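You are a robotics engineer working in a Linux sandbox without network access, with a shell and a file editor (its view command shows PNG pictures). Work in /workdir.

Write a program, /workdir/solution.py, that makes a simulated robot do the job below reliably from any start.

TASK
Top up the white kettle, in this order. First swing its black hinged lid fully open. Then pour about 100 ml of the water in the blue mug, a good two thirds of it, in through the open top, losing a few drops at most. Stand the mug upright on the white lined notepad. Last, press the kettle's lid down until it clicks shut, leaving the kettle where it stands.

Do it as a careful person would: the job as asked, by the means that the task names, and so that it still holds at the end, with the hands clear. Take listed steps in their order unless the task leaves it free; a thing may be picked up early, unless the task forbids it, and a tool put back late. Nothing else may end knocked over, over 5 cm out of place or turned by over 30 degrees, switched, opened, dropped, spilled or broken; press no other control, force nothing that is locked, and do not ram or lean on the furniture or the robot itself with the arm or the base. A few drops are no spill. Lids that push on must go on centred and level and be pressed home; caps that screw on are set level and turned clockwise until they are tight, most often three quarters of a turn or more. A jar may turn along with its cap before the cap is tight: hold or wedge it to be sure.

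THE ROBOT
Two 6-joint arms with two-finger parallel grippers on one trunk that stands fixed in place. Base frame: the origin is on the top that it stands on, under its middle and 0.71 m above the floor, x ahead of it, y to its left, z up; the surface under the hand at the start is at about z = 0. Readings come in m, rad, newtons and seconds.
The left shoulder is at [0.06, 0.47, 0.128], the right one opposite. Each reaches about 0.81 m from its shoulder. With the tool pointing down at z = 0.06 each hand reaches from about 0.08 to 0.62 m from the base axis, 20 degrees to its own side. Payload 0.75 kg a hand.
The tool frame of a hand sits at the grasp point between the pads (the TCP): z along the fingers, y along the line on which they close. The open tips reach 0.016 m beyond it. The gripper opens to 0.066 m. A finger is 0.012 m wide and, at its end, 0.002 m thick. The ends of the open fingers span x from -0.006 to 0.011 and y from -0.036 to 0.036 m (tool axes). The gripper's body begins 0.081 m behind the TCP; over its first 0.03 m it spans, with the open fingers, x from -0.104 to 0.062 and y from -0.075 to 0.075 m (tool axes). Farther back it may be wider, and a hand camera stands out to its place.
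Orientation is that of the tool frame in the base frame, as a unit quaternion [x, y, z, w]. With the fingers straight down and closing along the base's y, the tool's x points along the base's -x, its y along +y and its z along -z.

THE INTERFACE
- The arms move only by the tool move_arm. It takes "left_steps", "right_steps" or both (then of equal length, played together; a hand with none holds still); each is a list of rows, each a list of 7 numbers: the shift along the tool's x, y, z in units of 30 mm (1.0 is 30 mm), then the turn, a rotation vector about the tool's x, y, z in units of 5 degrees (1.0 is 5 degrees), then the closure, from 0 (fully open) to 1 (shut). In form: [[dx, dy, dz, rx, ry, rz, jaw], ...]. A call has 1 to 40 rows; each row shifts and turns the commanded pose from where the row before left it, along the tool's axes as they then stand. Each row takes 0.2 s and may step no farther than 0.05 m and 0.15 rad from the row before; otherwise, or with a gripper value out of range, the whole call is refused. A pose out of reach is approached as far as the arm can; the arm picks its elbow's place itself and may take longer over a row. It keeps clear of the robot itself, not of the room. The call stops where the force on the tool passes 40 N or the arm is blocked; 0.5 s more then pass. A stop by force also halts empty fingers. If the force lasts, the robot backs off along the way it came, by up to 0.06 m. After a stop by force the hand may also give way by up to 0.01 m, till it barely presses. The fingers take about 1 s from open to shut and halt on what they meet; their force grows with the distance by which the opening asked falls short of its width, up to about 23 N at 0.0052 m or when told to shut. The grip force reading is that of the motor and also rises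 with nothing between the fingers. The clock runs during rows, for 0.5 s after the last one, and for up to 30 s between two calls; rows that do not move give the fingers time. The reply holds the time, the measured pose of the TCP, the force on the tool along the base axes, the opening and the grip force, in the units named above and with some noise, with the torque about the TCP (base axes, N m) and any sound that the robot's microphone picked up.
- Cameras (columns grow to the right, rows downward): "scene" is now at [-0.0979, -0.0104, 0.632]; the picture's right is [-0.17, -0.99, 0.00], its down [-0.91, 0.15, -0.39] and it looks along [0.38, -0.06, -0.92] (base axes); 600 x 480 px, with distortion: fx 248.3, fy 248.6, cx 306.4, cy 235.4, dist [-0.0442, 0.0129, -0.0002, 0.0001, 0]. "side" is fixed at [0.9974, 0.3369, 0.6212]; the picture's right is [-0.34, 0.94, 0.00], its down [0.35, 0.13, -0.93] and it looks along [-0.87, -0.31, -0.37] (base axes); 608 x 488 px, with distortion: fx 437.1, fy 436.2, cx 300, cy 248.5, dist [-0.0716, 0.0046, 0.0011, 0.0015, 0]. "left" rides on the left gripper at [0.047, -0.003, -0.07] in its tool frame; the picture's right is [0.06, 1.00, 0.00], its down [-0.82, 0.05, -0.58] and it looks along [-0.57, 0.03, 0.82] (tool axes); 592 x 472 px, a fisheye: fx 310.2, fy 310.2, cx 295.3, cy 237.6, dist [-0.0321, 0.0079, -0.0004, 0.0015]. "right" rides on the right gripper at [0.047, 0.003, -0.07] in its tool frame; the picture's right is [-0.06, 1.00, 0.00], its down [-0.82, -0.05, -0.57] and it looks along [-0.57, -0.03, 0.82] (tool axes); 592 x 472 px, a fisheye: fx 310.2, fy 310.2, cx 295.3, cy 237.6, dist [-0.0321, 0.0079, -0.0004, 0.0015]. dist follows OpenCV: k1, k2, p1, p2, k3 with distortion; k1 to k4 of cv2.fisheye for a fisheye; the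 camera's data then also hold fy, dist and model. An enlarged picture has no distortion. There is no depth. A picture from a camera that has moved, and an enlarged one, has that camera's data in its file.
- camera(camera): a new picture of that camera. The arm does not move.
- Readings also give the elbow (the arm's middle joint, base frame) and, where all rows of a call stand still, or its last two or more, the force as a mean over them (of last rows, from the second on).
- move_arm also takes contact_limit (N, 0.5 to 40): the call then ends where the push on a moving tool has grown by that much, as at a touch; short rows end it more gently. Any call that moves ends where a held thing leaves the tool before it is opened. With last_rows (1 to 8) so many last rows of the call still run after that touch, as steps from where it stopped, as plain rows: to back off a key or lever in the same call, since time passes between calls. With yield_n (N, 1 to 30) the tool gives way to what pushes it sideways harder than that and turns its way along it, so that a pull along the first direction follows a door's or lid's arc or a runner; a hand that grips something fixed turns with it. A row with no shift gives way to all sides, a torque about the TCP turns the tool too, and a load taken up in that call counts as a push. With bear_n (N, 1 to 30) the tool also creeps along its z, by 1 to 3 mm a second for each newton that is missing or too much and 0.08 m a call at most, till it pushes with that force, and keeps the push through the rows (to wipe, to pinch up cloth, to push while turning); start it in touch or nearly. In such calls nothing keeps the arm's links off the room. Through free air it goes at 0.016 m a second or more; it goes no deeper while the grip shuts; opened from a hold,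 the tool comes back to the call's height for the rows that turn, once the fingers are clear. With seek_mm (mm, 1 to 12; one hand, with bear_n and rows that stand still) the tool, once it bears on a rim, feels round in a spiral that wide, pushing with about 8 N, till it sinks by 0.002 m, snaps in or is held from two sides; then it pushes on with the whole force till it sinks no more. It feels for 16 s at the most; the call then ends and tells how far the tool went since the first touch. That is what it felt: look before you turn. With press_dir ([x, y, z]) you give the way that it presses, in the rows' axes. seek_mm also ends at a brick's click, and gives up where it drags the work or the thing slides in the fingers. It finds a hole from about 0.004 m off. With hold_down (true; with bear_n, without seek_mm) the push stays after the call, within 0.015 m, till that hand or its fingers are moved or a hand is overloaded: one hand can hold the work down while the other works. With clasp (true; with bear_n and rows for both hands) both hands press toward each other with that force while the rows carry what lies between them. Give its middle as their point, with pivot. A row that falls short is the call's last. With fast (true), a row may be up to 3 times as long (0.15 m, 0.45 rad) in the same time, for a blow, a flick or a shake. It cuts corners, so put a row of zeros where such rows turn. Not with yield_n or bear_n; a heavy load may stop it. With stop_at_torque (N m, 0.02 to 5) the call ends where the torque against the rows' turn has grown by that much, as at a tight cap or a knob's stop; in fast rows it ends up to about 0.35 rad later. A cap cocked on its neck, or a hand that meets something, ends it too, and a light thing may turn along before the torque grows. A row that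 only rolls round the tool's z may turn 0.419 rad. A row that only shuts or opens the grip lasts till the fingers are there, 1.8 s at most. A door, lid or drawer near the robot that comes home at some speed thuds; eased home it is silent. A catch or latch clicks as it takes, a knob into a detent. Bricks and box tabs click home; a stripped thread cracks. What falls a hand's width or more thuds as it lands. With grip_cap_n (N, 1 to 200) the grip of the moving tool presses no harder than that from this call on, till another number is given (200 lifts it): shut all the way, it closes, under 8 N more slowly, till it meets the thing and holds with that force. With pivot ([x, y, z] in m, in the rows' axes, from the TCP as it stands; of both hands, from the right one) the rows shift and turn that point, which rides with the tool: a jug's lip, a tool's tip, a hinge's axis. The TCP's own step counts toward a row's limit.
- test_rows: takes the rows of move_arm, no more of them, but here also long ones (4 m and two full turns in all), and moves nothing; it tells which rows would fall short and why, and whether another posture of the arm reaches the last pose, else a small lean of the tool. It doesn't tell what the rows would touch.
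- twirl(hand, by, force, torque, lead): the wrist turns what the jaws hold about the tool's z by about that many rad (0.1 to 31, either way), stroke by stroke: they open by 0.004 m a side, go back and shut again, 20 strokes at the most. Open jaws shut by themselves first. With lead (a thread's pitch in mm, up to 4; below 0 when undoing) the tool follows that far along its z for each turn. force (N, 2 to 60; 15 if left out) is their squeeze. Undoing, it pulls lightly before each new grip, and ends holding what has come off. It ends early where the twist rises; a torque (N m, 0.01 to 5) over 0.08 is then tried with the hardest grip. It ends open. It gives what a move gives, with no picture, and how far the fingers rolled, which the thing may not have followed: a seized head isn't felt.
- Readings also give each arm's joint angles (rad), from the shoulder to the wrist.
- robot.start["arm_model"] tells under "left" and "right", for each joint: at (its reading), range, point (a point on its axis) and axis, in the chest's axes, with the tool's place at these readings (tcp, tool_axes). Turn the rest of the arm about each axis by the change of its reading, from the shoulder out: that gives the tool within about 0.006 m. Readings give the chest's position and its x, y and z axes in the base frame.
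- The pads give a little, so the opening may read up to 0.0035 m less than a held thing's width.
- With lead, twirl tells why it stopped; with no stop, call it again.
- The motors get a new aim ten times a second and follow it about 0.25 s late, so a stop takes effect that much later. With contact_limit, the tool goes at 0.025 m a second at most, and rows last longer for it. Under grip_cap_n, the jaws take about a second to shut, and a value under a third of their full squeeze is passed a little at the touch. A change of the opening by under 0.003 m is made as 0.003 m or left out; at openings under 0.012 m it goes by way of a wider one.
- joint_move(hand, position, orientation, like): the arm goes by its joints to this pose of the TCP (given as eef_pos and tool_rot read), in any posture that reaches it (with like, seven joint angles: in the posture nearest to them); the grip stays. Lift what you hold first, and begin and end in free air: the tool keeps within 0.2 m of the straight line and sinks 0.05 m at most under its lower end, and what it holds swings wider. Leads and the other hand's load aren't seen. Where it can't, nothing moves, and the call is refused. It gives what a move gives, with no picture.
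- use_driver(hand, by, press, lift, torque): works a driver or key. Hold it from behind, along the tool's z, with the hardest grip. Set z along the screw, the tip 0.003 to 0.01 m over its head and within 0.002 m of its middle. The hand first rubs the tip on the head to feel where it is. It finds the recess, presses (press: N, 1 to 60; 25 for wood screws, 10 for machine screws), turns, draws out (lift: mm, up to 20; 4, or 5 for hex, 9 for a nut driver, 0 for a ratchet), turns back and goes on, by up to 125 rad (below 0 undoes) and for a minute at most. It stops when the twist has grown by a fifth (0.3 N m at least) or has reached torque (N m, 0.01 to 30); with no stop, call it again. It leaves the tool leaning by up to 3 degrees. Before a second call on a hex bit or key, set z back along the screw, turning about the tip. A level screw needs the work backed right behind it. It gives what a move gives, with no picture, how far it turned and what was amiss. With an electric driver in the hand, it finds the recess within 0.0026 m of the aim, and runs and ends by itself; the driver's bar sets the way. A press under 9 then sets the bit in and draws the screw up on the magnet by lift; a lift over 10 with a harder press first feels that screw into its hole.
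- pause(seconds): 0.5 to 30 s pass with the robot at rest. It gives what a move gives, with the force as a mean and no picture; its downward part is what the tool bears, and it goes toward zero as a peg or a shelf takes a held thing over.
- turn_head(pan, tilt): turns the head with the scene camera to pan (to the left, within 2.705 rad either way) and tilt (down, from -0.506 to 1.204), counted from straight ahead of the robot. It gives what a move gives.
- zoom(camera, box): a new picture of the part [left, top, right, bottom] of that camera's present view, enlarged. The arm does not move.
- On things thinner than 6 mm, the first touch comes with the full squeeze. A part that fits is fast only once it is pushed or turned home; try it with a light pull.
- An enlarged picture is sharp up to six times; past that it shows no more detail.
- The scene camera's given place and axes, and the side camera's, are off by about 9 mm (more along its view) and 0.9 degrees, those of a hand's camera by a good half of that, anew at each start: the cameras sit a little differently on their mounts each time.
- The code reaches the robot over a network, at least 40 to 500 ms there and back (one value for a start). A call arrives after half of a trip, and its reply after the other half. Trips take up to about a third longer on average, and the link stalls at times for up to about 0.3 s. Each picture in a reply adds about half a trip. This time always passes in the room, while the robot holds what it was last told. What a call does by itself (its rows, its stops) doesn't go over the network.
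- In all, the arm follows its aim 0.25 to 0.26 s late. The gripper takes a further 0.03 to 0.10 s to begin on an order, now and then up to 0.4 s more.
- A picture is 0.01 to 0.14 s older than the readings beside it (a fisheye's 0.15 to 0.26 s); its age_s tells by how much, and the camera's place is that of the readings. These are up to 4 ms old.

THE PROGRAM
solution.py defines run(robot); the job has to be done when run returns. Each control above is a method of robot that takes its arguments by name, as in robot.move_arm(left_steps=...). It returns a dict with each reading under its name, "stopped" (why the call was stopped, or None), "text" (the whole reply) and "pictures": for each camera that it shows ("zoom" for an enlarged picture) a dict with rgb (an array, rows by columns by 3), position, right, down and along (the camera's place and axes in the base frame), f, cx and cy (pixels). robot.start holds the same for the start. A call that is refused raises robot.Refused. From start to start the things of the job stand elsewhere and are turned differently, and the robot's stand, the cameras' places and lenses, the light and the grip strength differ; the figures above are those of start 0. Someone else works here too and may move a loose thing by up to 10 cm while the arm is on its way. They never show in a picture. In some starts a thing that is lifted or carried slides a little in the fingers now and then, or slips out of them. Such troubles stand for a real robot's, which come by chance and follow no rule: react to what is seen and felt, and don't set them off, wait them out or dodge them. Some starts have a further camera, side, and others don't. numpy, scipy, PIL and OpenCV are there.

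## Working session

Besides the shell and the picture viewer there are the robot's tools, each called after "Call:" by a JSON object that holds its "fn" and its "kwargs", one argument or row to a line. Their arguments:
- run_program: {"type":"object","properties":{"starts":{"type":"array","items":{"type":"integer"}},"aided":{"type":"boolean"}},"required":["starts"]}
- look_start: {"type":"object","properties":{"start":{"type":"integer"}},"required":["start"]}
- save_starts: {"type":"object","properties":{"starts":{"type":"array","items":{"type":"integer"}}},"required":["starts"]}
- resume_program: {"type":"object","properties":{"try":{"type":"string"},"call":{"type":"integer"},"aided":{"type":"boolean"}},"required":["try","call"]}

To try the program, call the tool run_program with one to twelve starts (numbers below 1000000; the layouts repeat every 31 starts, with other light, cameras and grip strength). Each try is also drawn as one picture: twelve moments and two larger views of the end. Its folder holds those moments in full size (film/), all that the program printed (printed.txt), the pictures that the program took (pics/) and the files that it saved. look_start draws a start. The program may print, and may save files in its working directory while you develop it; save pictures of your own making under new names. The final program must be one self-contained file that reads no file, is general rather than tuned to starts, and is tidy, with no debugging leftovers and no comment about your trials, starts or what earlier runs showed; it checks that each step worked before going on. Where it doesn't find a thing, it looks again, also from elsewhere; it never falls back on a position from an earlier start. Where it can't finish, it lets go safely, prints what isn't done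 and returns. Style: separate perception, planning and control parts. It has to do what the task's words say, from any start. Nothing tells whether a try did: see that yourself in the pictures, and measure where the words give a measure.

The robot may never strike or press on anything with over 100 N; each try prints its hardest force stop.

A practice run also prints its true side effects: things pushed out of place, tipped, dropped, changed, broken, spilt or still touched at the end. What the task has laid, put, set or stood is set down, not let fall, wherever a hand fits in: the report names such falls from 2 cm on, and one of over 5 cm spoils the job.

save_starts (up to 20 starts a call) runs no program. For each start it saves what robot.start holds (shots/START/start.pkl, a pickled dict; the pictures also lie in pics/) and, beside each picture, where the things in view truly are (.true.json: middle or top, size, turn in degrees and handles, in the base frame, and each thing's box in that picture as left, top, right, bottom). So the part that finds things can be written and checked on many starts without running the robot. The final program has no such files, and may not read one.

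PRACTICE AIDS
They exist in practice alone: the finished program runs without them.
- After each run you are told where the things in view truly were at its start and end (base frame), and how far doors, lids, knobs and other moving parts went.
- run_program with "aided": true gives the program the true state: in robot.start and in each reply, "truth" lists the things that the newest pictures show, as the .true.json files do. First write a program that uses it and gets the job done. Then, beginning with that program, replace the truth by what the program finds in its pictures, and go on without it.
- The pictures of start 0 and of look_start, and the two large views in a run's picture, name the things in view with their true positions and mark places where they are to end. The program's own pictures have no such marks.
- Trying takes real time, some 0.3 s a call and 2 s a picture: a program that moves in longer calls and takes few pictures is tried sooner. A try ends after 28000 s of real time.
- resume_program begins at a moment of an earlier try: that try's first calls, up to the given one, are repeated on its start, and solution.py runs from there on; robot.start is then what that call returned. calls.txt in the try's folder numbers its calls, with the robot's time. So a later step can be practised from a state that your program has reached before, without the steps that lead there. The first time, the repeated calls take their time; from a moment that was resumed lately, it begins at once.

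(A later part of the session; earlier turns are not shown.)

Call:
{"fn": "run_program", "kwargs": {
  "starts": [111,112,113,114,115,116,117,118,119,120,121,123]
}}

```text
start 111: the program ran to its end; ended at 207 s after 100 calls; force stops 0; side effects: none; picture: runs/030_start111/film.png
truly, at the start (base frame, m): kettle lid middle [0.293, -0.059, 0.199], turned to -0.0 degrees (shut 0.0, open 82.0); mug middle [0.101, -0.148, 0.048], turned -124.0 degrees; kettle middle [0.294, -0.031, 0.098], turned 89.0 degrees; scribble pad middle [0.367, -0.27, 0.005], turned 169.0 degrees; thick black marker middle [0.332, 0.503, 0.008], turned -97.0 degrees; long double marker cap middle [0.302, 0.483, 0.006], turned 81.0 degrees; broad pen nib middle [0.276, 0.466, 0.004], turned to 0.0 degrees (shut 0.0, open 2.0); grey twin-tip pen middle [0.337, 0.456, 0.004], turned -100.0 degrees; peach gel pen middle [0.346, 0.465, 0.005], turned -99.0 degrees; black sign pen middle [0.357, 0.439, 0.005], turned -99.0 degrees; black double marker middle [0.367, 0.472, 0.005], turned -99.0 degrees; black brush pen middle [0.373, 0.484, 0.005], turned -98.0 degrees; olive gel pen middle [0.333, 0.529, 0.004], turned -94.0 degrees; frosted gel pen middle [0.3, 0.381, 0.004], turned -97.0 degrees; grey rollerball pen middle [0.334, 0.565, 0.005], turned -92.0 degrees; aqua click pen middle [0.399, 0.506, 0.005], turned -104.0 degrees
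truly, at the end (base frame, m): kettle lid middle [0.293, -0.059, 0.199], turned to -0.0 degrees (shut 0.0, open 82.0); mug middle [0.382, -0.278, 0.058], turned -43.0 degrees; kettle middle [0.294, -0.031, 0.098], turned 89.0 degrees; scribble pad middle [0.367, -0.27, 0.005], turned 169.0 degrees; long double marker cap middle [0.302, 0.483, 0.006], turned 81.0 degrees; thick black marker middle [0.332, 0.503, 0.008], turned -97.0 degrees; grey twin-tip pen middle [0.337, 0.456, 0.004], turned -100.0 degrees; peach gel pen middle [0.346, 0.465, 0.005], turned -99.0 degrees; black sign pen middle [0.357, 0.439, 0.005], turned -99.0 degrees; black double marker middle [0.367, 0.472, 0.005], turned -99.0 degrees; olive gel pen middle [0.333, 0.529, 0.004], turned -94.0 degrees; black brush pen middle [0.373, 0.484, 0.005], turned -98.0 degrees; wooden pen tray middle [0.285, -0.55, 0.012], turned 0.0 degrees; frosted gel pen middle [0.3, 0.381, 0.004], turned -97.0 degrees; grey rollerball pen middle [0.334, 0.565, 0.005], turned -92.0 degrees; aqua click pen middle [0.399, 0.506, 0.005], turned -104.0 degrees
truly, parts that move: kettle lid turns from 0 (shut) to 82 (open) degrees: -0 at the start, -0 to 82 on the way, -0 at the end; broad pen nib turns from 0 (shut) to 2 (open) degrees: 0 at the start, 0 to 0 on the way, 0 at the end; kettle switch turns from 0 (shut) to 14 (open) degrees: -0 at the start, -0 to -0 on the way, 0 at the end; right table drawer slides from 0 (shut) to 280 (open) mm: 0 at the start, 0 to 0 on the way, 0 at the end
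poured about 100 of 137 ml
Done.

start 112: the program ran to its end; ended at 292 s after 147 calls; force stops 0; side effects: none; picture: runs/030_start112/film.png
truly, at the start (base frame, m): kettle lid middle [0.348, 0.129, 0.199], turned to -0.0 degrees (shut 0.0, open 82.0); mug middle [0.115, -0.143, 0.048], turned 166.0 degrees; kettle middle [0.337, 0.103, 0.098], turned -113.0 degrees; scribble pad middle [0.326, -0.241, 0.005], turned -150.0 degrees; grey twin marker middle [0.324, 0.426, 0.011], turned -88.0 degrees; short grey twin marker cap middle [0.26, 0.424, 0.011], turned 92.0 degrees; wooden pen tray middle [0.285, -0.45, 0.012], turned 0.0 degrees; blue gel pen middle [0.29, 0.414, 0.009], turned -89.0 degrees; frosted gel pen middle [0.3, 0.481, 0.004], turned -97.0 degrees; white gel pen middle [0.286, 0.456, 0.004], turned -90.0 degrees; long grey twin marker cap middle [0.363, 0.427, 0.012], turned -88.0 degrees; black charcoal pencil middle [0.308, 0.441, 0.004], turned -88.0 degrees; red twin marker middle [0.323, 0.432, 0.005], turned -88.0 degrees; white gel pen cap middle [0.34, 0.456, 0.004], turned -90.0 degrees; blue gel pen cap middle [0.35, 0.416, 0.009], turned -89.0 degrees; red gel pen middle [0.293, 0.42, 0.004], turned -88.0 degrees
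truly, at the end (base frame, m): kettle lid middle [0.348, 0.13, 0.199], turned to -0.0 degrees (shut 0.0, open 82.0); mug middle [0.338, -0.255, 0.058], turned -25.0 degrees; kettle middle [0.337, 0.104, 0.098], turned -112.0 degrees; scribble pad middle [0.326, -0.241, 0.005], turned -150.0 degrees; grey twin marker middle [0.324, 0.426, 0.011], turned -88.0 degrees; short grey twin marker cap middle [0.26, 0.424, 0.011], turned 92.0 degrees; frosted gel pen middle [0.3, 0.481, 0.004], turned -97.0 degrees; blue gel pen middle [0.29, 0.414, 0.009], turned -89.0 degrees; white gel pen middle [0.286, 0.456, 0.004], turned -90.0 degrees; long grey twin marker cap middle [0.363, 0.427, 0.012], turned -88.0 degrees; wooden pen tray middle [0.285, -0.45, 0.012], turned 0.0 degrees; black charcoal pencil middle [0.308, 0.441, 0.004], turned -88.0 degrees; blue gel pen cap middle [0.35, 0.416, 0.009], turned -89.0 degrees; red gel pen middle [0.293, 0.42, 0.004], turned -88.0 degrees; dark sketching pencil middle [0.319, 0.409, 0.004], turned -90.0 degrees; black fine liner middle [0.321, 0.401, 0.004], turned -90.0 degrees
truly, parts that move: kettle lid turns from 0 (shut) to 82 (open) degrees: -0 at the start, -0 to 82 on the way, -0 at the end; kettle switch turns from 0 (shut) to 14 (open) degrees: -0 at the start, -0 to -0 on the way, 0 at the end; right table drawer slides from 0 (shut) to 280 (open) mm: 0 at the start, 0 to 0 on the way, 0 at the end
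poured about 97 of 137 ml
Done.

start 113: the program ran to its end; ended at 186 s after 96 calls; force stops 0; side effects: none; picture: runs/030_start113/film.png
truly, at the start (base frame, m): kettle lid middle [0.312, 0.013, 0.199], turned to -0.0 degrees (shut 0.0, open 82.0); mug middle [0.105, -0.226, 0.048], turned -114.0 degrees; kettle middle [0.318, 0.041, 0.098], turned 80.0 degrees; scribble pad middle [0.319, -0.269, 0.005], turned -118.0 degrees; wooden pen tray middle [0.285, -0.5, 0.012], turned 0.0 degrees; frosted gel pen middle [0.3, 0.431, 0.004], turned -97.0 degrees; black sign pen middle [0.357, 0.489, 0.005], turned -99.0 degrees; grey twin-tip pen middle [0.337, 0.506, 0.004], turned -100.0 degrees; broad pen nib middle [0.276, 0.516, 0.004], turned to 0.0 degrees (shut 0.0, open 2.0); long double marker cap middle [0.302, 0.533, 0.006], turned 81.0 degrees; peach gel pen middle [0.346, 0.515, 0.005], turned -99.0 degrees; grey twin marker middle [0.324, 0.376, 0.011], turned -88.0 degrees; white gel pen middle [0.286, 0.406, 0.004], turned -90.0 degrees; white gel pen cap middle [0.34, 0.406, 0.004], turned -90.0 degrees; thick black marker middle [0.332, 0.553, 0.008], turned -97.0 degrees; black double marker middle [0.367, 0.522, 0.005], turned -99.0 degrees
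truly, at the end (base frame, m): kettle lid middle [0.313, 0.014, 0.199], turned to -0.0 degrees (shut 0.0, open 82.0); mug middle [0.337, -0.274, 0.058], turned -40.0 degrees; kettle middle [0.318, 0.042, 0.098], turned 80.0 degrees; scribble pad middle [0.319, -0.269, 0.005], turned -118.0 degrees; grey twin-tip pen middle [0.337, 0.506, 0.004], turned -100.0 degrees; black sign pen middle [0.357, 0.489, 0.005], turned -99.0 degrees; frosted gel pen middle [0.3, 0.431, 0.004], turned -97.0 degrees; broad pen nib middle [0.276, 0.516, 0.004], turned to 0.0 degrees (shut 0.0, open 2.0); long double marker cap middle [0.302, 0.533, 0.006], turned 81.0 degrees; peach gel pen middle [0.346, 0.515, 0.005], turned -99.0 degrees; thick black marker middle [0.332, 0.553, 0.008], turned -97.0 degrees; black double marker middle [0.367, 0.522, 0.005], turned -99.0 degrees; wooden pen tray middle [0.285, -0.5, 0.012], turned 0.0 degrees; white gel pen middle [0.286, 0.406, 0.004], turned -90.0 degrees; grey twin marker middle [0.324, 0.376, 0.011], turned -88.0 degrees; white gel pen cap middle [0.34, 0.406, 0.004], turned -90.0 degrees
truly, parts that move: kettle lid turns from 0 (shut) to 82 (open) degrees: -0 at the start, -0 to 82 on the way, -0 at the end; broad pen nib turns from 0 (shut) to 2 (open) degrees: 0 at the start, 0 to 0 on the way, 0 at the end; kettle switch turns from 0 (shut) to 14 (open) degrees: -0 at the start, -0 to -0 on the way, 0 at the end; right table drawer slides from 0 (shut) to 280 (open) mm: 0 at the start, 0 to 0 on the way, 0 at the end
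poured about 101 of 138 ml
Done.

start 114: the program ran to its end; ended at 303 s after 145 calls; force stops 0; side effects: none; picture: runs/030_start114/film.png
truly, at the start (base frame, m): kettle lid middle [0.438, 0.138, 0.199], turned to -0.0 degrees (shut 0.0, open 82.0); mug middle [0.052, -0.106, 0.048], turned 174.0 degrees; kettle middle [0.466, 0.13, 0.098], turned -14.0 degrees; scribble pad middle [0.405, -0.2, 0.005], turned 105.0 degrees; grey twin marker middle [0.324, 0.426, 0.011], turned -88.0 degrees; wooden pen tray middle [0.285, -0.45, 0.012], turned 0.0 degrees; short grey twin marker cap middle [0.26, 0.424, 0.011], turned 92.0 degrees; frosted gel pen middle [0.3, 0.481, 0.004], turned -97.0 degrees; blue gel pen middle [0.29, 0.414, 0.009], turned -89.0 degrees; white gel pen middle [0.286, 0.456, 0.004], turned -90.0 degrees; long grey twin marker cap middle [0.363, 0.427, 0.012], turned -88.0 degrees; black charcoal pencil middle [0.308, 0.441, 0.004], turned -88.0 degrees; red twin marker middle [0.323, 0.432, 0.005], turned -88.0 degrees; white gel pen cap middle [0.34, 0.456, 0.004], turned -90.0 degrees; blue gel pen cap middle [0.35, 0.416, 0.009], turned -89.0 degrees; red gel pen middle [0.293, 0.42, 0.004], turned -88.0 degrees
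truly, at the end (base frame, m): kettle lid middle [0.438, 0.138, 0.199], turned to -0.0 degrees (shut 0.0, open 82.0); mug middle [0.405, -0.175, 0.058], turned 122.0 degrees; kettle middle [0.465, 0.131, 0.098], turned -14.0 degrees; scribble pad middle [0.405, -0.2, 0.005], turned 105.0 degrees; grey twin marker middle [0.324, 0.426, 0.011], turned -88.0 degrees; wooden pen tray middle [0.285, -0.45, 0.012], turned 0.0 degrees; short grey twin marker cap middle [0.26, 0.424, 0.011], turned 92.0 degrees; frosted gel pen middle [0.3, 0.481, 0.004], turned -97.0 degrees; blue gel pen middle [0.29, 0.414, 0.009], turned -89.0 degrees; white gel pen middle [0.286, 0.456, 0.004], turned -90.0 degrees; black charcoal pencil middle [0.308, 0.441, 0.004], turned -88.0 degrees; long grey twin marker cap middle [0.363, 0.427, 0.012], turned -88.0 degrees; blue gel pen cap middle [0.35, 0.416, 0.009], turned -89.0 degrees; dark sketching pencil middle [0.319, 0.409, 0.004], turned -90.0 degrees; black fine liner middle [0.321, 0.401, 0.004], turned -90.0 degrees; black gel pen middle [0.298, 0.392, 0.004], turned -90.0 degrees
truly, parts that move: kettle lid turns from 0 (shut) to 82 (open) degrees: -0 at the start, -0 to 81.8 on the way, -0 at the end; kettle switch turns from 0 (shut) to 14 (open) degrees: -0 at the start, -0 to -0 on the way, 0 at the end; right table drawer slides from 0 (shut) to 280 (open) mm: 0 at the start, 0 to 0 on the way, 0 at the end
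poured about 97 of 136 ml
Done.

start 115: the program ran to its end; ended at 202 s after 97 calls; force stops 0; side effects: none; picture: runs/030_start115/film.png
truly, at the start (base frame, m): kettle lid middle [0.219, -0.012, 0.199], turned to -0.0 degrees (shut 0.0, open 82.0); mug middle [0.068, -0.214, 0.048], turned -46.0 degrees; kettle middle [0.238, 0.008, 0.098], turned 47.0 degrees; scribble pad middle [0.269, -0.346, 0.005], turned -7.0 degrees; thick black marker middle [0.332, 0.503, 0.008], turned -97.0 degrees; long double marker cap middle [0.302, 0.483, 0.006], turned 81.0 degrees; broad pen nib middle [0.276, 0.466, 0.004], turned to 0.0 degrees (shut 0.0, open 2.0); grey twin-tip pen middle [0.337, 0.456, 0.004], turned -100.0 degrees; peach gel pen middle [0.346, 0.465, 0.005], turned -99.0 degrees; black sign pen middle [0.357, 0.439, 0.005], turned -99.0 degrees; black double marker middle [0.367, 0.472, 0.005], turned -99.0 degrees; olive gel pen middle [0.333, 0.529, 0.004], turned -94.0 degrees; black brush pen middle [0.373, 0.484, 0.005], turned -98.0 degrees; frosted gel pen middle [0.3, 0.381, 0.004], turned -97.0 degrees; grey rollerball pen middle [0.334, 0.565, 0.005], turned -92.0 degrees; aqua click pen middle [0.399, 0.506, 0.005], turned -104.0 degrees
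truly, at the end (base frame, m): kettle lid middle [0.219, -0.012, 0.199], turned to -0.0 degrees (shut 0.0, open 82.0); mug middle [0.262, -0.348, 0.058], turned -161.0 degrees; kettle middle [0.238, 0.008, 0.098], turned 47.0 degrees; scribble pad middle [0.269, -0.346, 0.005], turned -7.0 degrees; long double marker cap middle [0.302, 0.483, 0.006], turned 81.0 degrees; thick black marker middle [0.332, 0.503, 0.008], turned -97.0 degrees; broad pen nib middle [0.276, 0.466, 0.004], turned to 0.0 degrees (shut 0.0, open 2.0); grey twin-tip pen middle [0.337, 0.456, 0.004], turned -100.0 degrees; peach gel pen middle [0.346, 0.465, 0.005], turned -99.0 degrees; black sign pen middle [0.357, 0.439, 0.005], turned -99.0 degrees; black double marker middle [0.367, 0.472, 0.005], turned -99.0 degrees; black brush pen middle [0.373, 0.484, 0.005], turned -98.0 degrees; olive gel pen middle [0.333, 0.529, 0.004], turned -94.0 degrees; wooden pen tray middle [0.285, -0.55, 0.012], turned 0.0 degrees; frosted gel pen middle [0.3, 0.381, 0.004], turned -97.0 degrees; grey rollerball pen middle [0.334, 0.565, 0.005], turned -92.0 degrees
truly, parts that move: kettle lid turns from 0 (shut) to 82 (open) degrees: -0 at the start, -0 to 82 on the way, -0 at the end; broad pen nib turns from 0 (shut) to 2 (open) degrees: 0 at the start, 0 to 0 on the way, 0 at the end; kettle switch turns from 0 (shut) to 14 (open) degrees: -0 at the start, -0 to -0 on the way, 0 at the end; right table drawer slides from 0 (shut) to 280 (open) mm: 0 at the start, 0 to 0 on the way, 0 at the end
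poured about 99 of 139 ml
Done.

start 116: the program ran to its end; ended at 166 s after 90 calls; force stops 0; side effects: none; picture: runs/030_start116/film.png
truly, at the start (base frame, m): kettle lid middle [0.229, 0.049, 0.199], turned to -0.0 degrees (shut 0.0, open 82.0); mug middle [0.052, -0.217, 0.048], turned 105.0 degrees; kettle middle [0.257, 0.043, 0.098], turned -10.0 degrees; scribble pad middle [0.204, -0.175, 0.005], turned -92.0 degrees; grey twin marker middle [0.324, 0.426, 0.011], turned -88.0 degrees; wooden pen tray middle [0.285, -0.45, 0.012], turned 0.0 degrees; short grey twin marker cap middle [0.26, 0.424, 0.011], turned 92.0 degrees; frosted gel pen middle [0.3, 0.481, 0.004], turned -97.0 degrees; blue gel pen middle [0.29, 0.414, 0.009], turned -89.0 degrees; white gel pen middle [0.286, 0.456, 0.004], turned -90.0 degrees; long grey twin marker cap middle [0.363, 0.427, 0.012], turned -88.0 degrees; black charcoal pencil middle [0.308, 0.441, 0.004], turned -88.0 degrees; red twin marker middle [0.323, 0.432, 0.005], turned -88.0 degrees; white gel pen cap middle [0.34, 0.456, 0.004], turned -90.0 degrees; blue gel pen cap middle [0.35, 0.416, 0.009], turned -89.0 degrees; red gel pen middle [0.293, 0.42, 0.004], turned -88.0 degrees
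truly, at the end (base frame, m): kettle lid middle [0.229, 0.048, 0.199], turned to -0.0 degrees (shut 0.0, open 82.0); mug middle [0.205, -0.158, 0.058], turned 100.0 degrees; kettle middle [0.256, 0.043, 0.098], turned -10.0 degrees; scribble pad middle [0.204, -0.175, 0.005], turned -92.0 degrees; grey twin marker middle [0.324, 0.426, 0.011], turned -88.0 degrees; wooden pen tray middle [0.285, -0.45, 0.012], turned 0.0 degrees; short grey twin marker cap middle [0.26, 0.424, 0.011], turned 92.0 degrees; frosted gel pen middle [0.3, 0.481, 0.004], turned -97.0 degrees; blue gel pen middle [0.29, 0.414, 0.009], turned -89.0 degrees; white gel pen middle [0.286, 0.456, 0.004], turned -90.0 degrees; long grey twin marker cap middle [0.363, 0.427, 0.012], turned -88.0 degrees; black charcoal pencil middle [0.308, 0.441, 0.004], turned -88.0 degrees; red twin marker middle [0.323, 0.432, 0.005], turned -88.0 degrees; white gel pen cap middle [0.34, 0.456, 0.004], turned -90.0 degrees; blue gel pen cap middle [0.35, 0.416, 0.009], turned -89.0 degrees; red gel pen middle [0.293, 0.42, 0.004], turned -88.0 degrees
truly, parts that move: kettle lid turns from 0 (shut) to 82 (open) degrees: -0 at the start, -0 to 82 on the way, -0 at the end; kettle switch turns from 0 (shut) to 14 (open) degrees: -0 at the start, -0 to -0 on the way, 0 at the end; right table drawer slides from 0 (shut) to 280 (open) mm: 0 at the start, 0 to 0 on the way, 0 at the end
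poured about 104 of 137 ml
Done.

start 117: the program ran to its end; ended at 195 s after 96 calls; force stops 0; side effects: none; picture: runs/030_start117/film.png
truly, at the start (base frame, m): kettle lid middle [0.235, 0.059, 0.199], turned to -0.0 degrees (shut 0.0, open 82.0); mug middle [0.016, -0.202, 0.048], turned -145.0 degrees; kettle middle [0.234, 0.087, 0.098], turned 94.0 degrees; scribble pad middle [0.208, -0.222, 0.005], turned 117.0 degrees; grey twin marker middle [0.324, 0.426, 0.011], turned -88.0 degrees; wooden pen tray middle [0.285, -0.45, 0.012], turned 0.0 degrees; short grey twin marker cap middle [0.26, 0.424, 0.011], turned 92.0 degrees; frosted gel pen middle [0.3, 0.481, 0.004], turned -97.0 degrees; blue gel pen middle [0.29, 0.414, 0.009], turned -89.0 degrees; white gel pen middle [0.286, 0.456, 0.004], turned -90.0 degrees; long grey twin marker cap middle [0.363, 0.427, 0.012], turned -88.0 degrees; black charcoal pencil middle [0.308, 0.441, 0.004], turned -88.0 degrees; red twin marker middle [0.323, 0.432, 0.005], turned -88.0 degrees; white gel pen cap middle [0.34, 0.456, 0.004], turned -90.0 degrees; blue gel pen cap middle [0.35, 0.416, 0.009], turned -89.0 degrees; red gel pen middle [0.293, 0.42, 0.004], turned -88.0 degrees
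truly, at the end (base frame, m): kettle lid middle [0.235, 0.06, 0.199], turned to -0.0 degrees (shut 0.0, open 82.0); mug middle [0.222, -0.219, 0.058], turned -19.0 degrees; kettle middle [0.234, 0.088, 0.098], turned 93.0 degrees; scribble pad middle [0.208, -0.222, 0.005], turned 117.0 degrees; grey twin marker middle [0.324, 0.426, 0.011], turned -88.0 degrees; long grey twin marker cap middle [0.363, 0.427, 0.012], turned -88.0 degrees; short grey twin marker cap middle [0.26, 0.424, 0.011], turned 92.0 degrees; blue gel pen middle [0.29, 0.414, 0.009], turned -89.0 degrees; frosted gel pen middle [0.3, 0.481, 0.004], turned -97.0 degrees; black charcoal pencil middle [0.308, 0.441, 0.004], turned -88.0 degrees; white gel pen middle [0.286, 0.456, 0.004], turned -90.0 degrees; white gel pen cap middle [0.34, 0.456, 0.004], turned -90.0 degrees; blue gel pen cap middle [0.35, 0.416, 0.009], turned -89.0 degrees; red gel pen middle [0.293, 0.42, 0.004], turned -88.0 degrees; wooden pen tray middle [0.285, -0.45, 0.012], turned 0.0 degrees; dark sketching pencil middle [0.319, 0.409, 0.004], turned -90.0 degrees
truly, parts that move: kettle lid turns from 0 (shut) to 82 (open) degrees: -0 at the start, -0 to 82 on the way, -0 at the end; kettle switch turns from 0 (shut) to 14 (open) degrees: -0 at the start, -0 to -0 on the way, 0 at the end; right table drawer slides from 0 (shut) to 280 (open) mm: 0 at the start, 0 to 0 on the way, 0 at the end
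poured about 101 of 135 ml
Done.

start 118: the program ran to its end; ended at 190 s after 96 calls; force stops 0; side effects: none; picture: runs/030_start118/film.png
truly, at the start (base frame, m): kettle lid middle [0.245, 0.004, 0.199], turned to -0.0 degrees (shut 0.0, open 82.0); mug middle [0.111, -0.225, 0.048], turned -131.0 degrees; kettle middle [0.235, 0.03, 0.098], turned 112.0 degrees; scribble pad middle [0.339, -0.242, 0.005], turned 74.0 degrees; grey twin marker middle [0.324, 0.426, 0.011], turned -88.0 degrees; wooden pen tray middle [0.285, -0.45, 0.012], turned 0.0 degrees; short grey twin marker cap middle [0.26, 0.424, 0.011], turned 92.0 degrees; frosted gel pen middle [0.3, 0.481, 0.004], turned -97.0 degrees; blue gel pen middle [0.29, 0.414, 0.009], turned -89.0 degrees; white gel pen middle [0.286, 0.456, 0.004], turned -90.0 degrees; long grey twin marker cap middle [0.363, 0.427, 0.012], turned -88.0 degrees; black charcoal pencil middle [0.308, 0.441, 0.004], turned -88.0 degrees; red twin marker middle [0.323, 0.432, 0.005], turned -88.0 degrees; white gel pen cap middle [0.34, 0.456, 0.004], turned -90.0 degrees; blue gel pen cap middle [0.35, 0.416, 0.009], turned -89.0 degrees; red gel pen middle [0.293, 0.42, 0.004], turned -88.0 degrees
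truly, at the end (base frame, m): kettle lid middle [0.245, 0.004, 0.199], turned to -0.0 degrees (shut 0.0, open 82.0); mug middle [0.33, -0.254, 0.058], turned -121.0 degrees; kettle middle [0.235, 0.03, 0.098], turned 112.0 degrees; scribble pad middle [0.339, -0.242, 0.005], turned 74.0 degrees; grey twin marker middle [0.324, 0.426, 0.011], turned -88.0 degrees; short grey twin marker cap middle [0.26, 0.424, 0.011], turned 92.0 degrees; frosted gel pen middle [0.3, 0.481, 0.004], turned -97.0 degrees; blue gel pen middle [0.29, 0.414, 0.009], turned -89.0 degrees; white gel pen middle [0.286, 0.456, 0.004], turned -90.0 degrees; black charcoal pencil middle [0.308, 0.441, 0.004], turned -88.0 degrees; long grey twin marker cap middle [0.363, 0.427, 0.012], turned -88.0 degrees; red twin marker middle [0.323, 0.432, 0.005], turned -88.0 degrees; white gel pen cap middle [0.34, 0.456, 0.004], turned -90.0 degrees; wooden pen tray middle [0.285, -0.45, 0.012], turned 0.0 degrees; blue gel pen cap middle [0.35, 0.416, 0.009], turned -89.0 degrees; red gel pen middle [0.293, 0.42, 0.004], turned -88.0 degrees
truly, parts that move: kettle lid turns from 0 (shut) to 82 (open) degrees: -0 at the start, -0 to 82 on the way, -0 at the end; kettle switch turns from 0 (shut) to 14 (open) degrees: -0 at the start, -0 to -0 on the way, 0 at the end; right table drawer slides from 0 (shut) to 280 (open) mm: 0 at the start, 0 to 0 on the way, 0 at the end
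poured about 106 of 137 ml
Done.

start 119: the program ran to its end; ended at 284 s after 147 calls; force stops 0; side effects: none; picture: runs/030_start119/film.png
truly, at the start (base frame, m): kettle lid middle [0.318, 0.097, 0.199], turned to -0.0 degrees (shut 0.0, open 82.0); mug middle [0.037, -0.104, 0.048], turned -3.0 degrees; kettle middle [0.301, 0.075, 0.098], turned -127.0 degrees; scribble pad middle [0.339, -0.221, 0.005], turned 124.0 degrees; grey twin marker middle [0.324, 0.426, 0.011], turned -88.0 degrees; wooden pen tray middle [0.285, -0.45, 0.012], turned 0.0 degrees; short grey twin marker cap middle [0.26, 0.424, 0.011], turned 92.0 degrees; frosted gel pen middle [0.3, 0.481, 0.004], turned -97.0 degrees; blue gel pen middle [0.29, 0.414, 0.009], turned -89.0 degrees; white gel pen middle [0.286, 0.456, 0.004], turned -90.0 degrees; long grey twin marker cap middle [0.363, 0.427, 0.012], turned -88.0 degrees; black charcoal pencil middle [0.308, 0.441, 0.004], turned -88.0 degrees; red twin marker middle [0.323, 0.432, 0.005], turned -88.0 degrees; white gel pen cap middle [0.34, 0.456, 0.004], turned -90.0 degrees; blue gel pen cap middle [0.35, 0.416, 0.009], turned -89.0 degrees; red gel pen middle [0.293, 0.42, 0.004], turned -88.0 degrees
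truly, at the end (base frame, m): kettle lid middle [0.319, 0.097, 0.199], turned to -0.0 degrees (shut 0.0, open 82.0); mug middle [0.336, -0.23, 0.058], turned -102.0 degrees; kettle middle [0.301, 0.075, 0.098], turned -127.0 degrees; scribble pad middle [0.339, -0.221, 0.005], turned 124.0 degrees; grey twin marker middle [0.324, 0.426, 0.011], turned -88.0 degrees; short grey twin marker cap middle [0.26, 0.424, 0.011], turned 92.0 degrees; blue gel pen middle [0.29, 0.414, 0.009], turned -89.0 degrees; frosted gel pen middle [0.3, 0.481, 0.004], turned -97.0 degrees; white gel pen middle [0.286, 0.456, 0.004], turned -90.0 degrees; wooden pen tray middle [0.285, -0.45, 0.012], turned 0.0 degrees; black charcoal pencil middle [0.308, 0.441, 0.004], turned -88.0 degrees; long grey twin marker cap middle [0.363, 0.427, 0.012], turned -88.0 degrees; white gel pen cap middle [0.34, 0.456, 0.004], turned -90.0 degrees; blue gel pen cap middle [0.35, 0.416, 0.009], turned -89.0 degrees; red gel pen middle [0.293, 0.42, 0.004], turned -88.0 degrees; dark sketching pencil middle [0.319, 0.409, 0.004], turned -90.0 degrees
truly, parts that move: kettle lid turns from 0 (shut) to 82 (open) degrees: -0 at the start, -0 to 82 on the way, -0 at the end; kettle switch turns from 0 (shut) to 14 (open) degrees: -0 at the start, -0 to -0 on the way, 0 at the end; right table drawer slides from 0 (shut) to 280 (open) mm: 0 at the start, 0 to 0 on the way, 0 at the end
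poured about 101 of 137 ml
Done.

start 120: the program ran to its end; ended at 231 s after 97 calls; force stops 0; side effects: none; picture: runs/030_start120/film.png
truly, at the start (base frame, m): kettle lid middle [0.241, 0.003, 0.199], turned to -0.0 degrees (shut 0.0, open 82.0); mug middle [-0.026, -0.178, 0.048], turned -140.0 degrees; kettle middle [0.215, -0.007, 0.098], turned -159.0 degrees; scribble pad middle [0.202, -0.262, 0.005], turned 166.0 degrees; grey twin marker middle [0.324, 0.426, 0.011], turned -88.0 degrees; short grey twin marker cap middle [0.26, 0.423, 0.011], turned 92.0 degrees; frosted gel pen middle [0.3, 0.481, 0.004], turned -97.0 degrees; blue gel pen middle [0.291, 0.414, 0.009], turned -89.0 degrees; white gel pen middle [0.286, 0.456, 0.004], turned -90.0 degrees; long grey twin marker cap middle [0.363, 0.427, 0.012], turned -88.0 degrees; black charcoal pencil middle [0.308, 0.441, 0.004], turned -88.0 degrees; red twin marker middle [0.323, 0.432, 0.005], turned -88.0 degrees; white gel pen cap middle [0.34, 0.456, 0.004], turned -90.0 degrees; blue gel pen cap middle [0.35, 0.415, 0.009], turned -89.0 degrees; red gel pen middle [0.293, 0.42, 0.004], turned -88.0 degrees; short red twin marker cap middle [0.258, 0.43, 0.004], turned 92.0 degrees
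truly, at the end (base frame, m): kettle lid middle [0.241, 0.001, 0.199], turned to -0.0 degrees (shut 0.0, open 82.0); mug middle [0.219, -0.248, 0.058], turned 45.0 degrees; kettle middle [0.214, -0.008, 0.098], turned -158.0 degrees; scribble pad middle [0.202, -0.262, 0.005], turned 166.0 degrees; grey twin marker middle [0.324, 0.426, 0.011], turned -88.0 degrees; wooden pen tray middle [0.285, -0.45, 0.012], turned 0.0 degrees; short grey twin marker cap middle [0.26, 0.423, 0.011], turned 92.0 degrees; frosted gel pen middle [0.3, 0.481, 0.004], turned -97.0 degrees; blue gel pen middle [0.291, 0.414, 0.009], turned -89.0 degrees; white gel pen middle [0.286, 0.456, 0.004], turned -90.0 degrees; long grey twin marker cap middle [0.363, 0.427, 0.012], turned -88.0 degrees; black charcoal pencil middle [0.308, 0.441, 0.004], turned -88.0 degrees; red twin marker middle [0.323, 0.432, 0.005], turned -88.0 degrees; white gel pen cap middle [0.34, 0.456, 0.004], turned -90.0 degrees; blue gel pen cap middle [0.35, 0.415, 0.009], turned -89.0 degrees; red gel pen middle [0.293, 0.42, 0.004], turned -88.0 degrees
truly, parts that move: kettle lid turns from 0 (shut) to 82 (open) degrees: -0 at the start, -0 to 82 on the way, -0 at the end; kettle switch turns from 0 (shut) to 14 (open) degrees: -0 at the start, -0 to -0 on the way, 0 at the end; right table drawer slides from 0 (shut) to 280 (open) mm: 0 at the start, 0 to 0 on the way, 0 at the end
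poured about 102 of 137 ml
Done.

start 121: the program ran to its end; ended at 287 s after 148 calls; force stops 0; side effects: none; picture: runs/030_start121/film.png
truly, at the start (base frame, m): kettle lid middle [0.239, 0.084, 0.199], turned to -0.0 degrees (shut 0.0, open 82.0); mug middle [0.15, -0.154, 0.048], turned 5.0 degrees; kettle middle [0.211, 0.083, 0.098], turned -176.0 degrees; scribble pad middle [0.416, -0.241, 0.005], turned 114.0 degrees; grey twin marker middle [0.324, 0.426, 0.011], turned -88.0 degrees; wooden pen tray middle [0.285, -0.45, 0.012], turned 0.0 degrees; short grey twin marker cap middle [0.26, 0.424, 0.011], turned 92.0 degrees; frosted gel pen middle [0.3, 0.481, 0.004], turned -97.0 degrees; blue gel pen middle [0.29, 0.414, 0.009], turned -89.0 degrees; white gel pen middle [0.286, 0.456, 0.004], turned -90.0 degrees; long grey twin marker cap middle [0.363, 0.427, 0.012], turned -88.0 degrees; black charcoal pencil middle [0.308, 0.441, 0.004], turned -88.0 degrees; red twin marker middle [0.323, 0.432, 0.005], turned -88.0 degrees; blue gel pen cap middle [0.35, 0.416, 0.009], turned -89.0 degrees; red gel pen middle [0.293, 0.42, 0.004], turned -88.0 degrees; short red twin marker cap middle [0.258, 0.43, 0.004], turned 92.0 degrees
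truly, at the end (base frame, m): kettle lid middle [0.238, 0.084, 0.199], turned to -0.0 degrees (shut 0.0, open 82.0); mug middle [0.443, -0.226, 0.058], turned 18.0 degrees; kettle middle [0.21, 0.082, 0.098], turned -175.0 degrees; scribble pad middle [0.416, -0.241, 0.005], turned 114.0 degrees; grey twin marker middle [0.324, 0.426, 0.011], turned -88.0 degrees; short grey twin marker cap middle [0.26, 0.424, 0.011], turned 92.0 degrees; blue gel pen middle [0.29, 0.414, 0.009], turned -89.0 degrees; frosted gel pen middle [0.3, 0.481, 0.004], turned -97.0 degrees; long grey twin marker cap middle [0.363, 0.427, 0.012], turned -88.0 degrees; white gel pen middle [0.286, 0.456, 0.004], turned -90.0 degrees; black charcoal pencil middle [0.308, 0.441, 0.004], turned -88.0 degrees; red twin marker middle [0.323, 0.432, 0.005], turned -88.0 degrees; white gel pen cap middle [0.34, 0.456, 0.004], turned -90.0 degrees; blue gel pen cap middle [0.35, 0.416, 0.009], turned -89.0 degrees; red gel pen middle [0.293, 0.42, 0.004], turned -88.0 degrees; dark sketching pencil middle [0.319, 0.409, 0.004], turned -90.0 degrees
truly, parts that move: kettle lid turns from 0 (shut) to 82 (open) degrees: -0 at the start, -0 to 82 on the way, -0 at the end; kettle switch turns from 0 (shut) to 14 (open) degrees: -0 at the start, -0 to -0 on the way, 0 at the end; right table drawer slides from 0 (shut) to 280 (open) mm: 0 at the start, 0 to 0 on the way, 0 at the end
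poured about 97 of 137 ml
Done.

start 123: the program ran to its end; ended at 233 s after 98 calls; force stops 0; side effects: none; picture: runs/030_start123/film.png
truly, at the start (base frame, m): kettle lid middle [0.276, 0.002, 0.199], turned to -0.0 degrees (shut 0.0, open 82.0); mug middle [0.041, -0.204, 0.048], turned -11.0 degrees; kettle middle [0.25, 0.013, 0.098], turned 158.0 degrees; scribble pad middle [0.251, -0.254, 0.005], turned -89.0 degrees; wooden pen tray middle [0.285, -0.5, 0.012], turned 0.0 degrees; frosted gel pen middle [0.3, 0.431, 0.004], turned -97.0 degrees; grey twin-tip pen middle [0.337, 0.506, 0.004], turned -100.0 degrees; black sign pen middle [0.357, 0.489, 0.005], turned -99.0 degrees; broad pen nib middle [0.276, 0.516, 0.004], turned to 0.0 degrees (shut 0.0, open 2.0); long double marker cap middle [0.302, 0.533, 0.006], turned 81.0 degrees; peach gel pen middle [0.346, 0.515, 0.005], turned -99.0 degrees; thick black marker middle [0.332, 0.553, 0.008], turned -97.0 degrees; white gel pen middle [0.286, 0.406, 0.004], turned -90.0 degrees; grey twin marker middle [0.324, 0.376, 0.011], turned -88.0 degrees; black double marker middle [0.367, 0.522, 0.005], turned -99.0 degrees; white gel pen cap middle [0.34, 0.406, 0.004], turned -90.0 degrees
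truly, at the end (base frame, m): kettle lid middle [0.275, 0.002, 0.199], turned to -0.0 degrees (shut 0.0, open 82.0); mug middle [0.271, -0.261, 0.058], turned -16.0 degrees; kettle middle [0.25, 0.013, 0.098], turned 158.0 degrees; scribble pad middle [0.251, -0.254, 0.005], turned -89.0 degrees; frosted gel pen middle [0.3, 0.431, 0.004], turned -97.0 degrees; black sign pen middle [0.357, 0.489, 0.005], turned -99.0 degrees; grey twin-tip pen middle [0.337, 0.506, 0.004], turned -100.0 degrees; long double marker cap middle [0.302, 0.533, 0.006], turned 81.0 degrees; peach gel pen middle [0.346, 0.515, 0.005], turned -99.0 degrees; grey twin marker middle [0.324, 0.376, 0.011], turned -88.0 degrees; wooden pen tray middle [0.285, -0.5, 0.012], turned 0.0 degrees; white gel pen middle [0.286, 0.406, 0.004], turned -90.0 degrees; thick black marker middle [0.332, 0.553, 0.008], turned -97.0 degrees; black double marker middle [0.367, 0.522, 0.005], turned -99.0 degrees; black charcoal pencil middle [0.308, 0.391, 0.004], turned -88.0 degrees; short grey twin marker cap middle [0.26, 0.374, 0.011], turned 92.0 degrees
truly, parts that move: kettle lid turns from 0 (shut) to 82 (open) degrees: -0 at the start, -0 to 82 on the way, -0 at the end; broad pen nib turns from 0 (shut) to 2 (open) degrees: 0 at the start, 0 to 0 on the way, 0 at the end; kettle switch turns from 0 (shut) to 14 (open) degrees: -0 at the start, -0 to -0 on the way, 0 at the end; right table drawer slides from 0 (shut) to 280 (open) mm: 0 at the start, 0 to 0 on the way, 0 at the end
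poured about 104 of 138 ml
Done.
```

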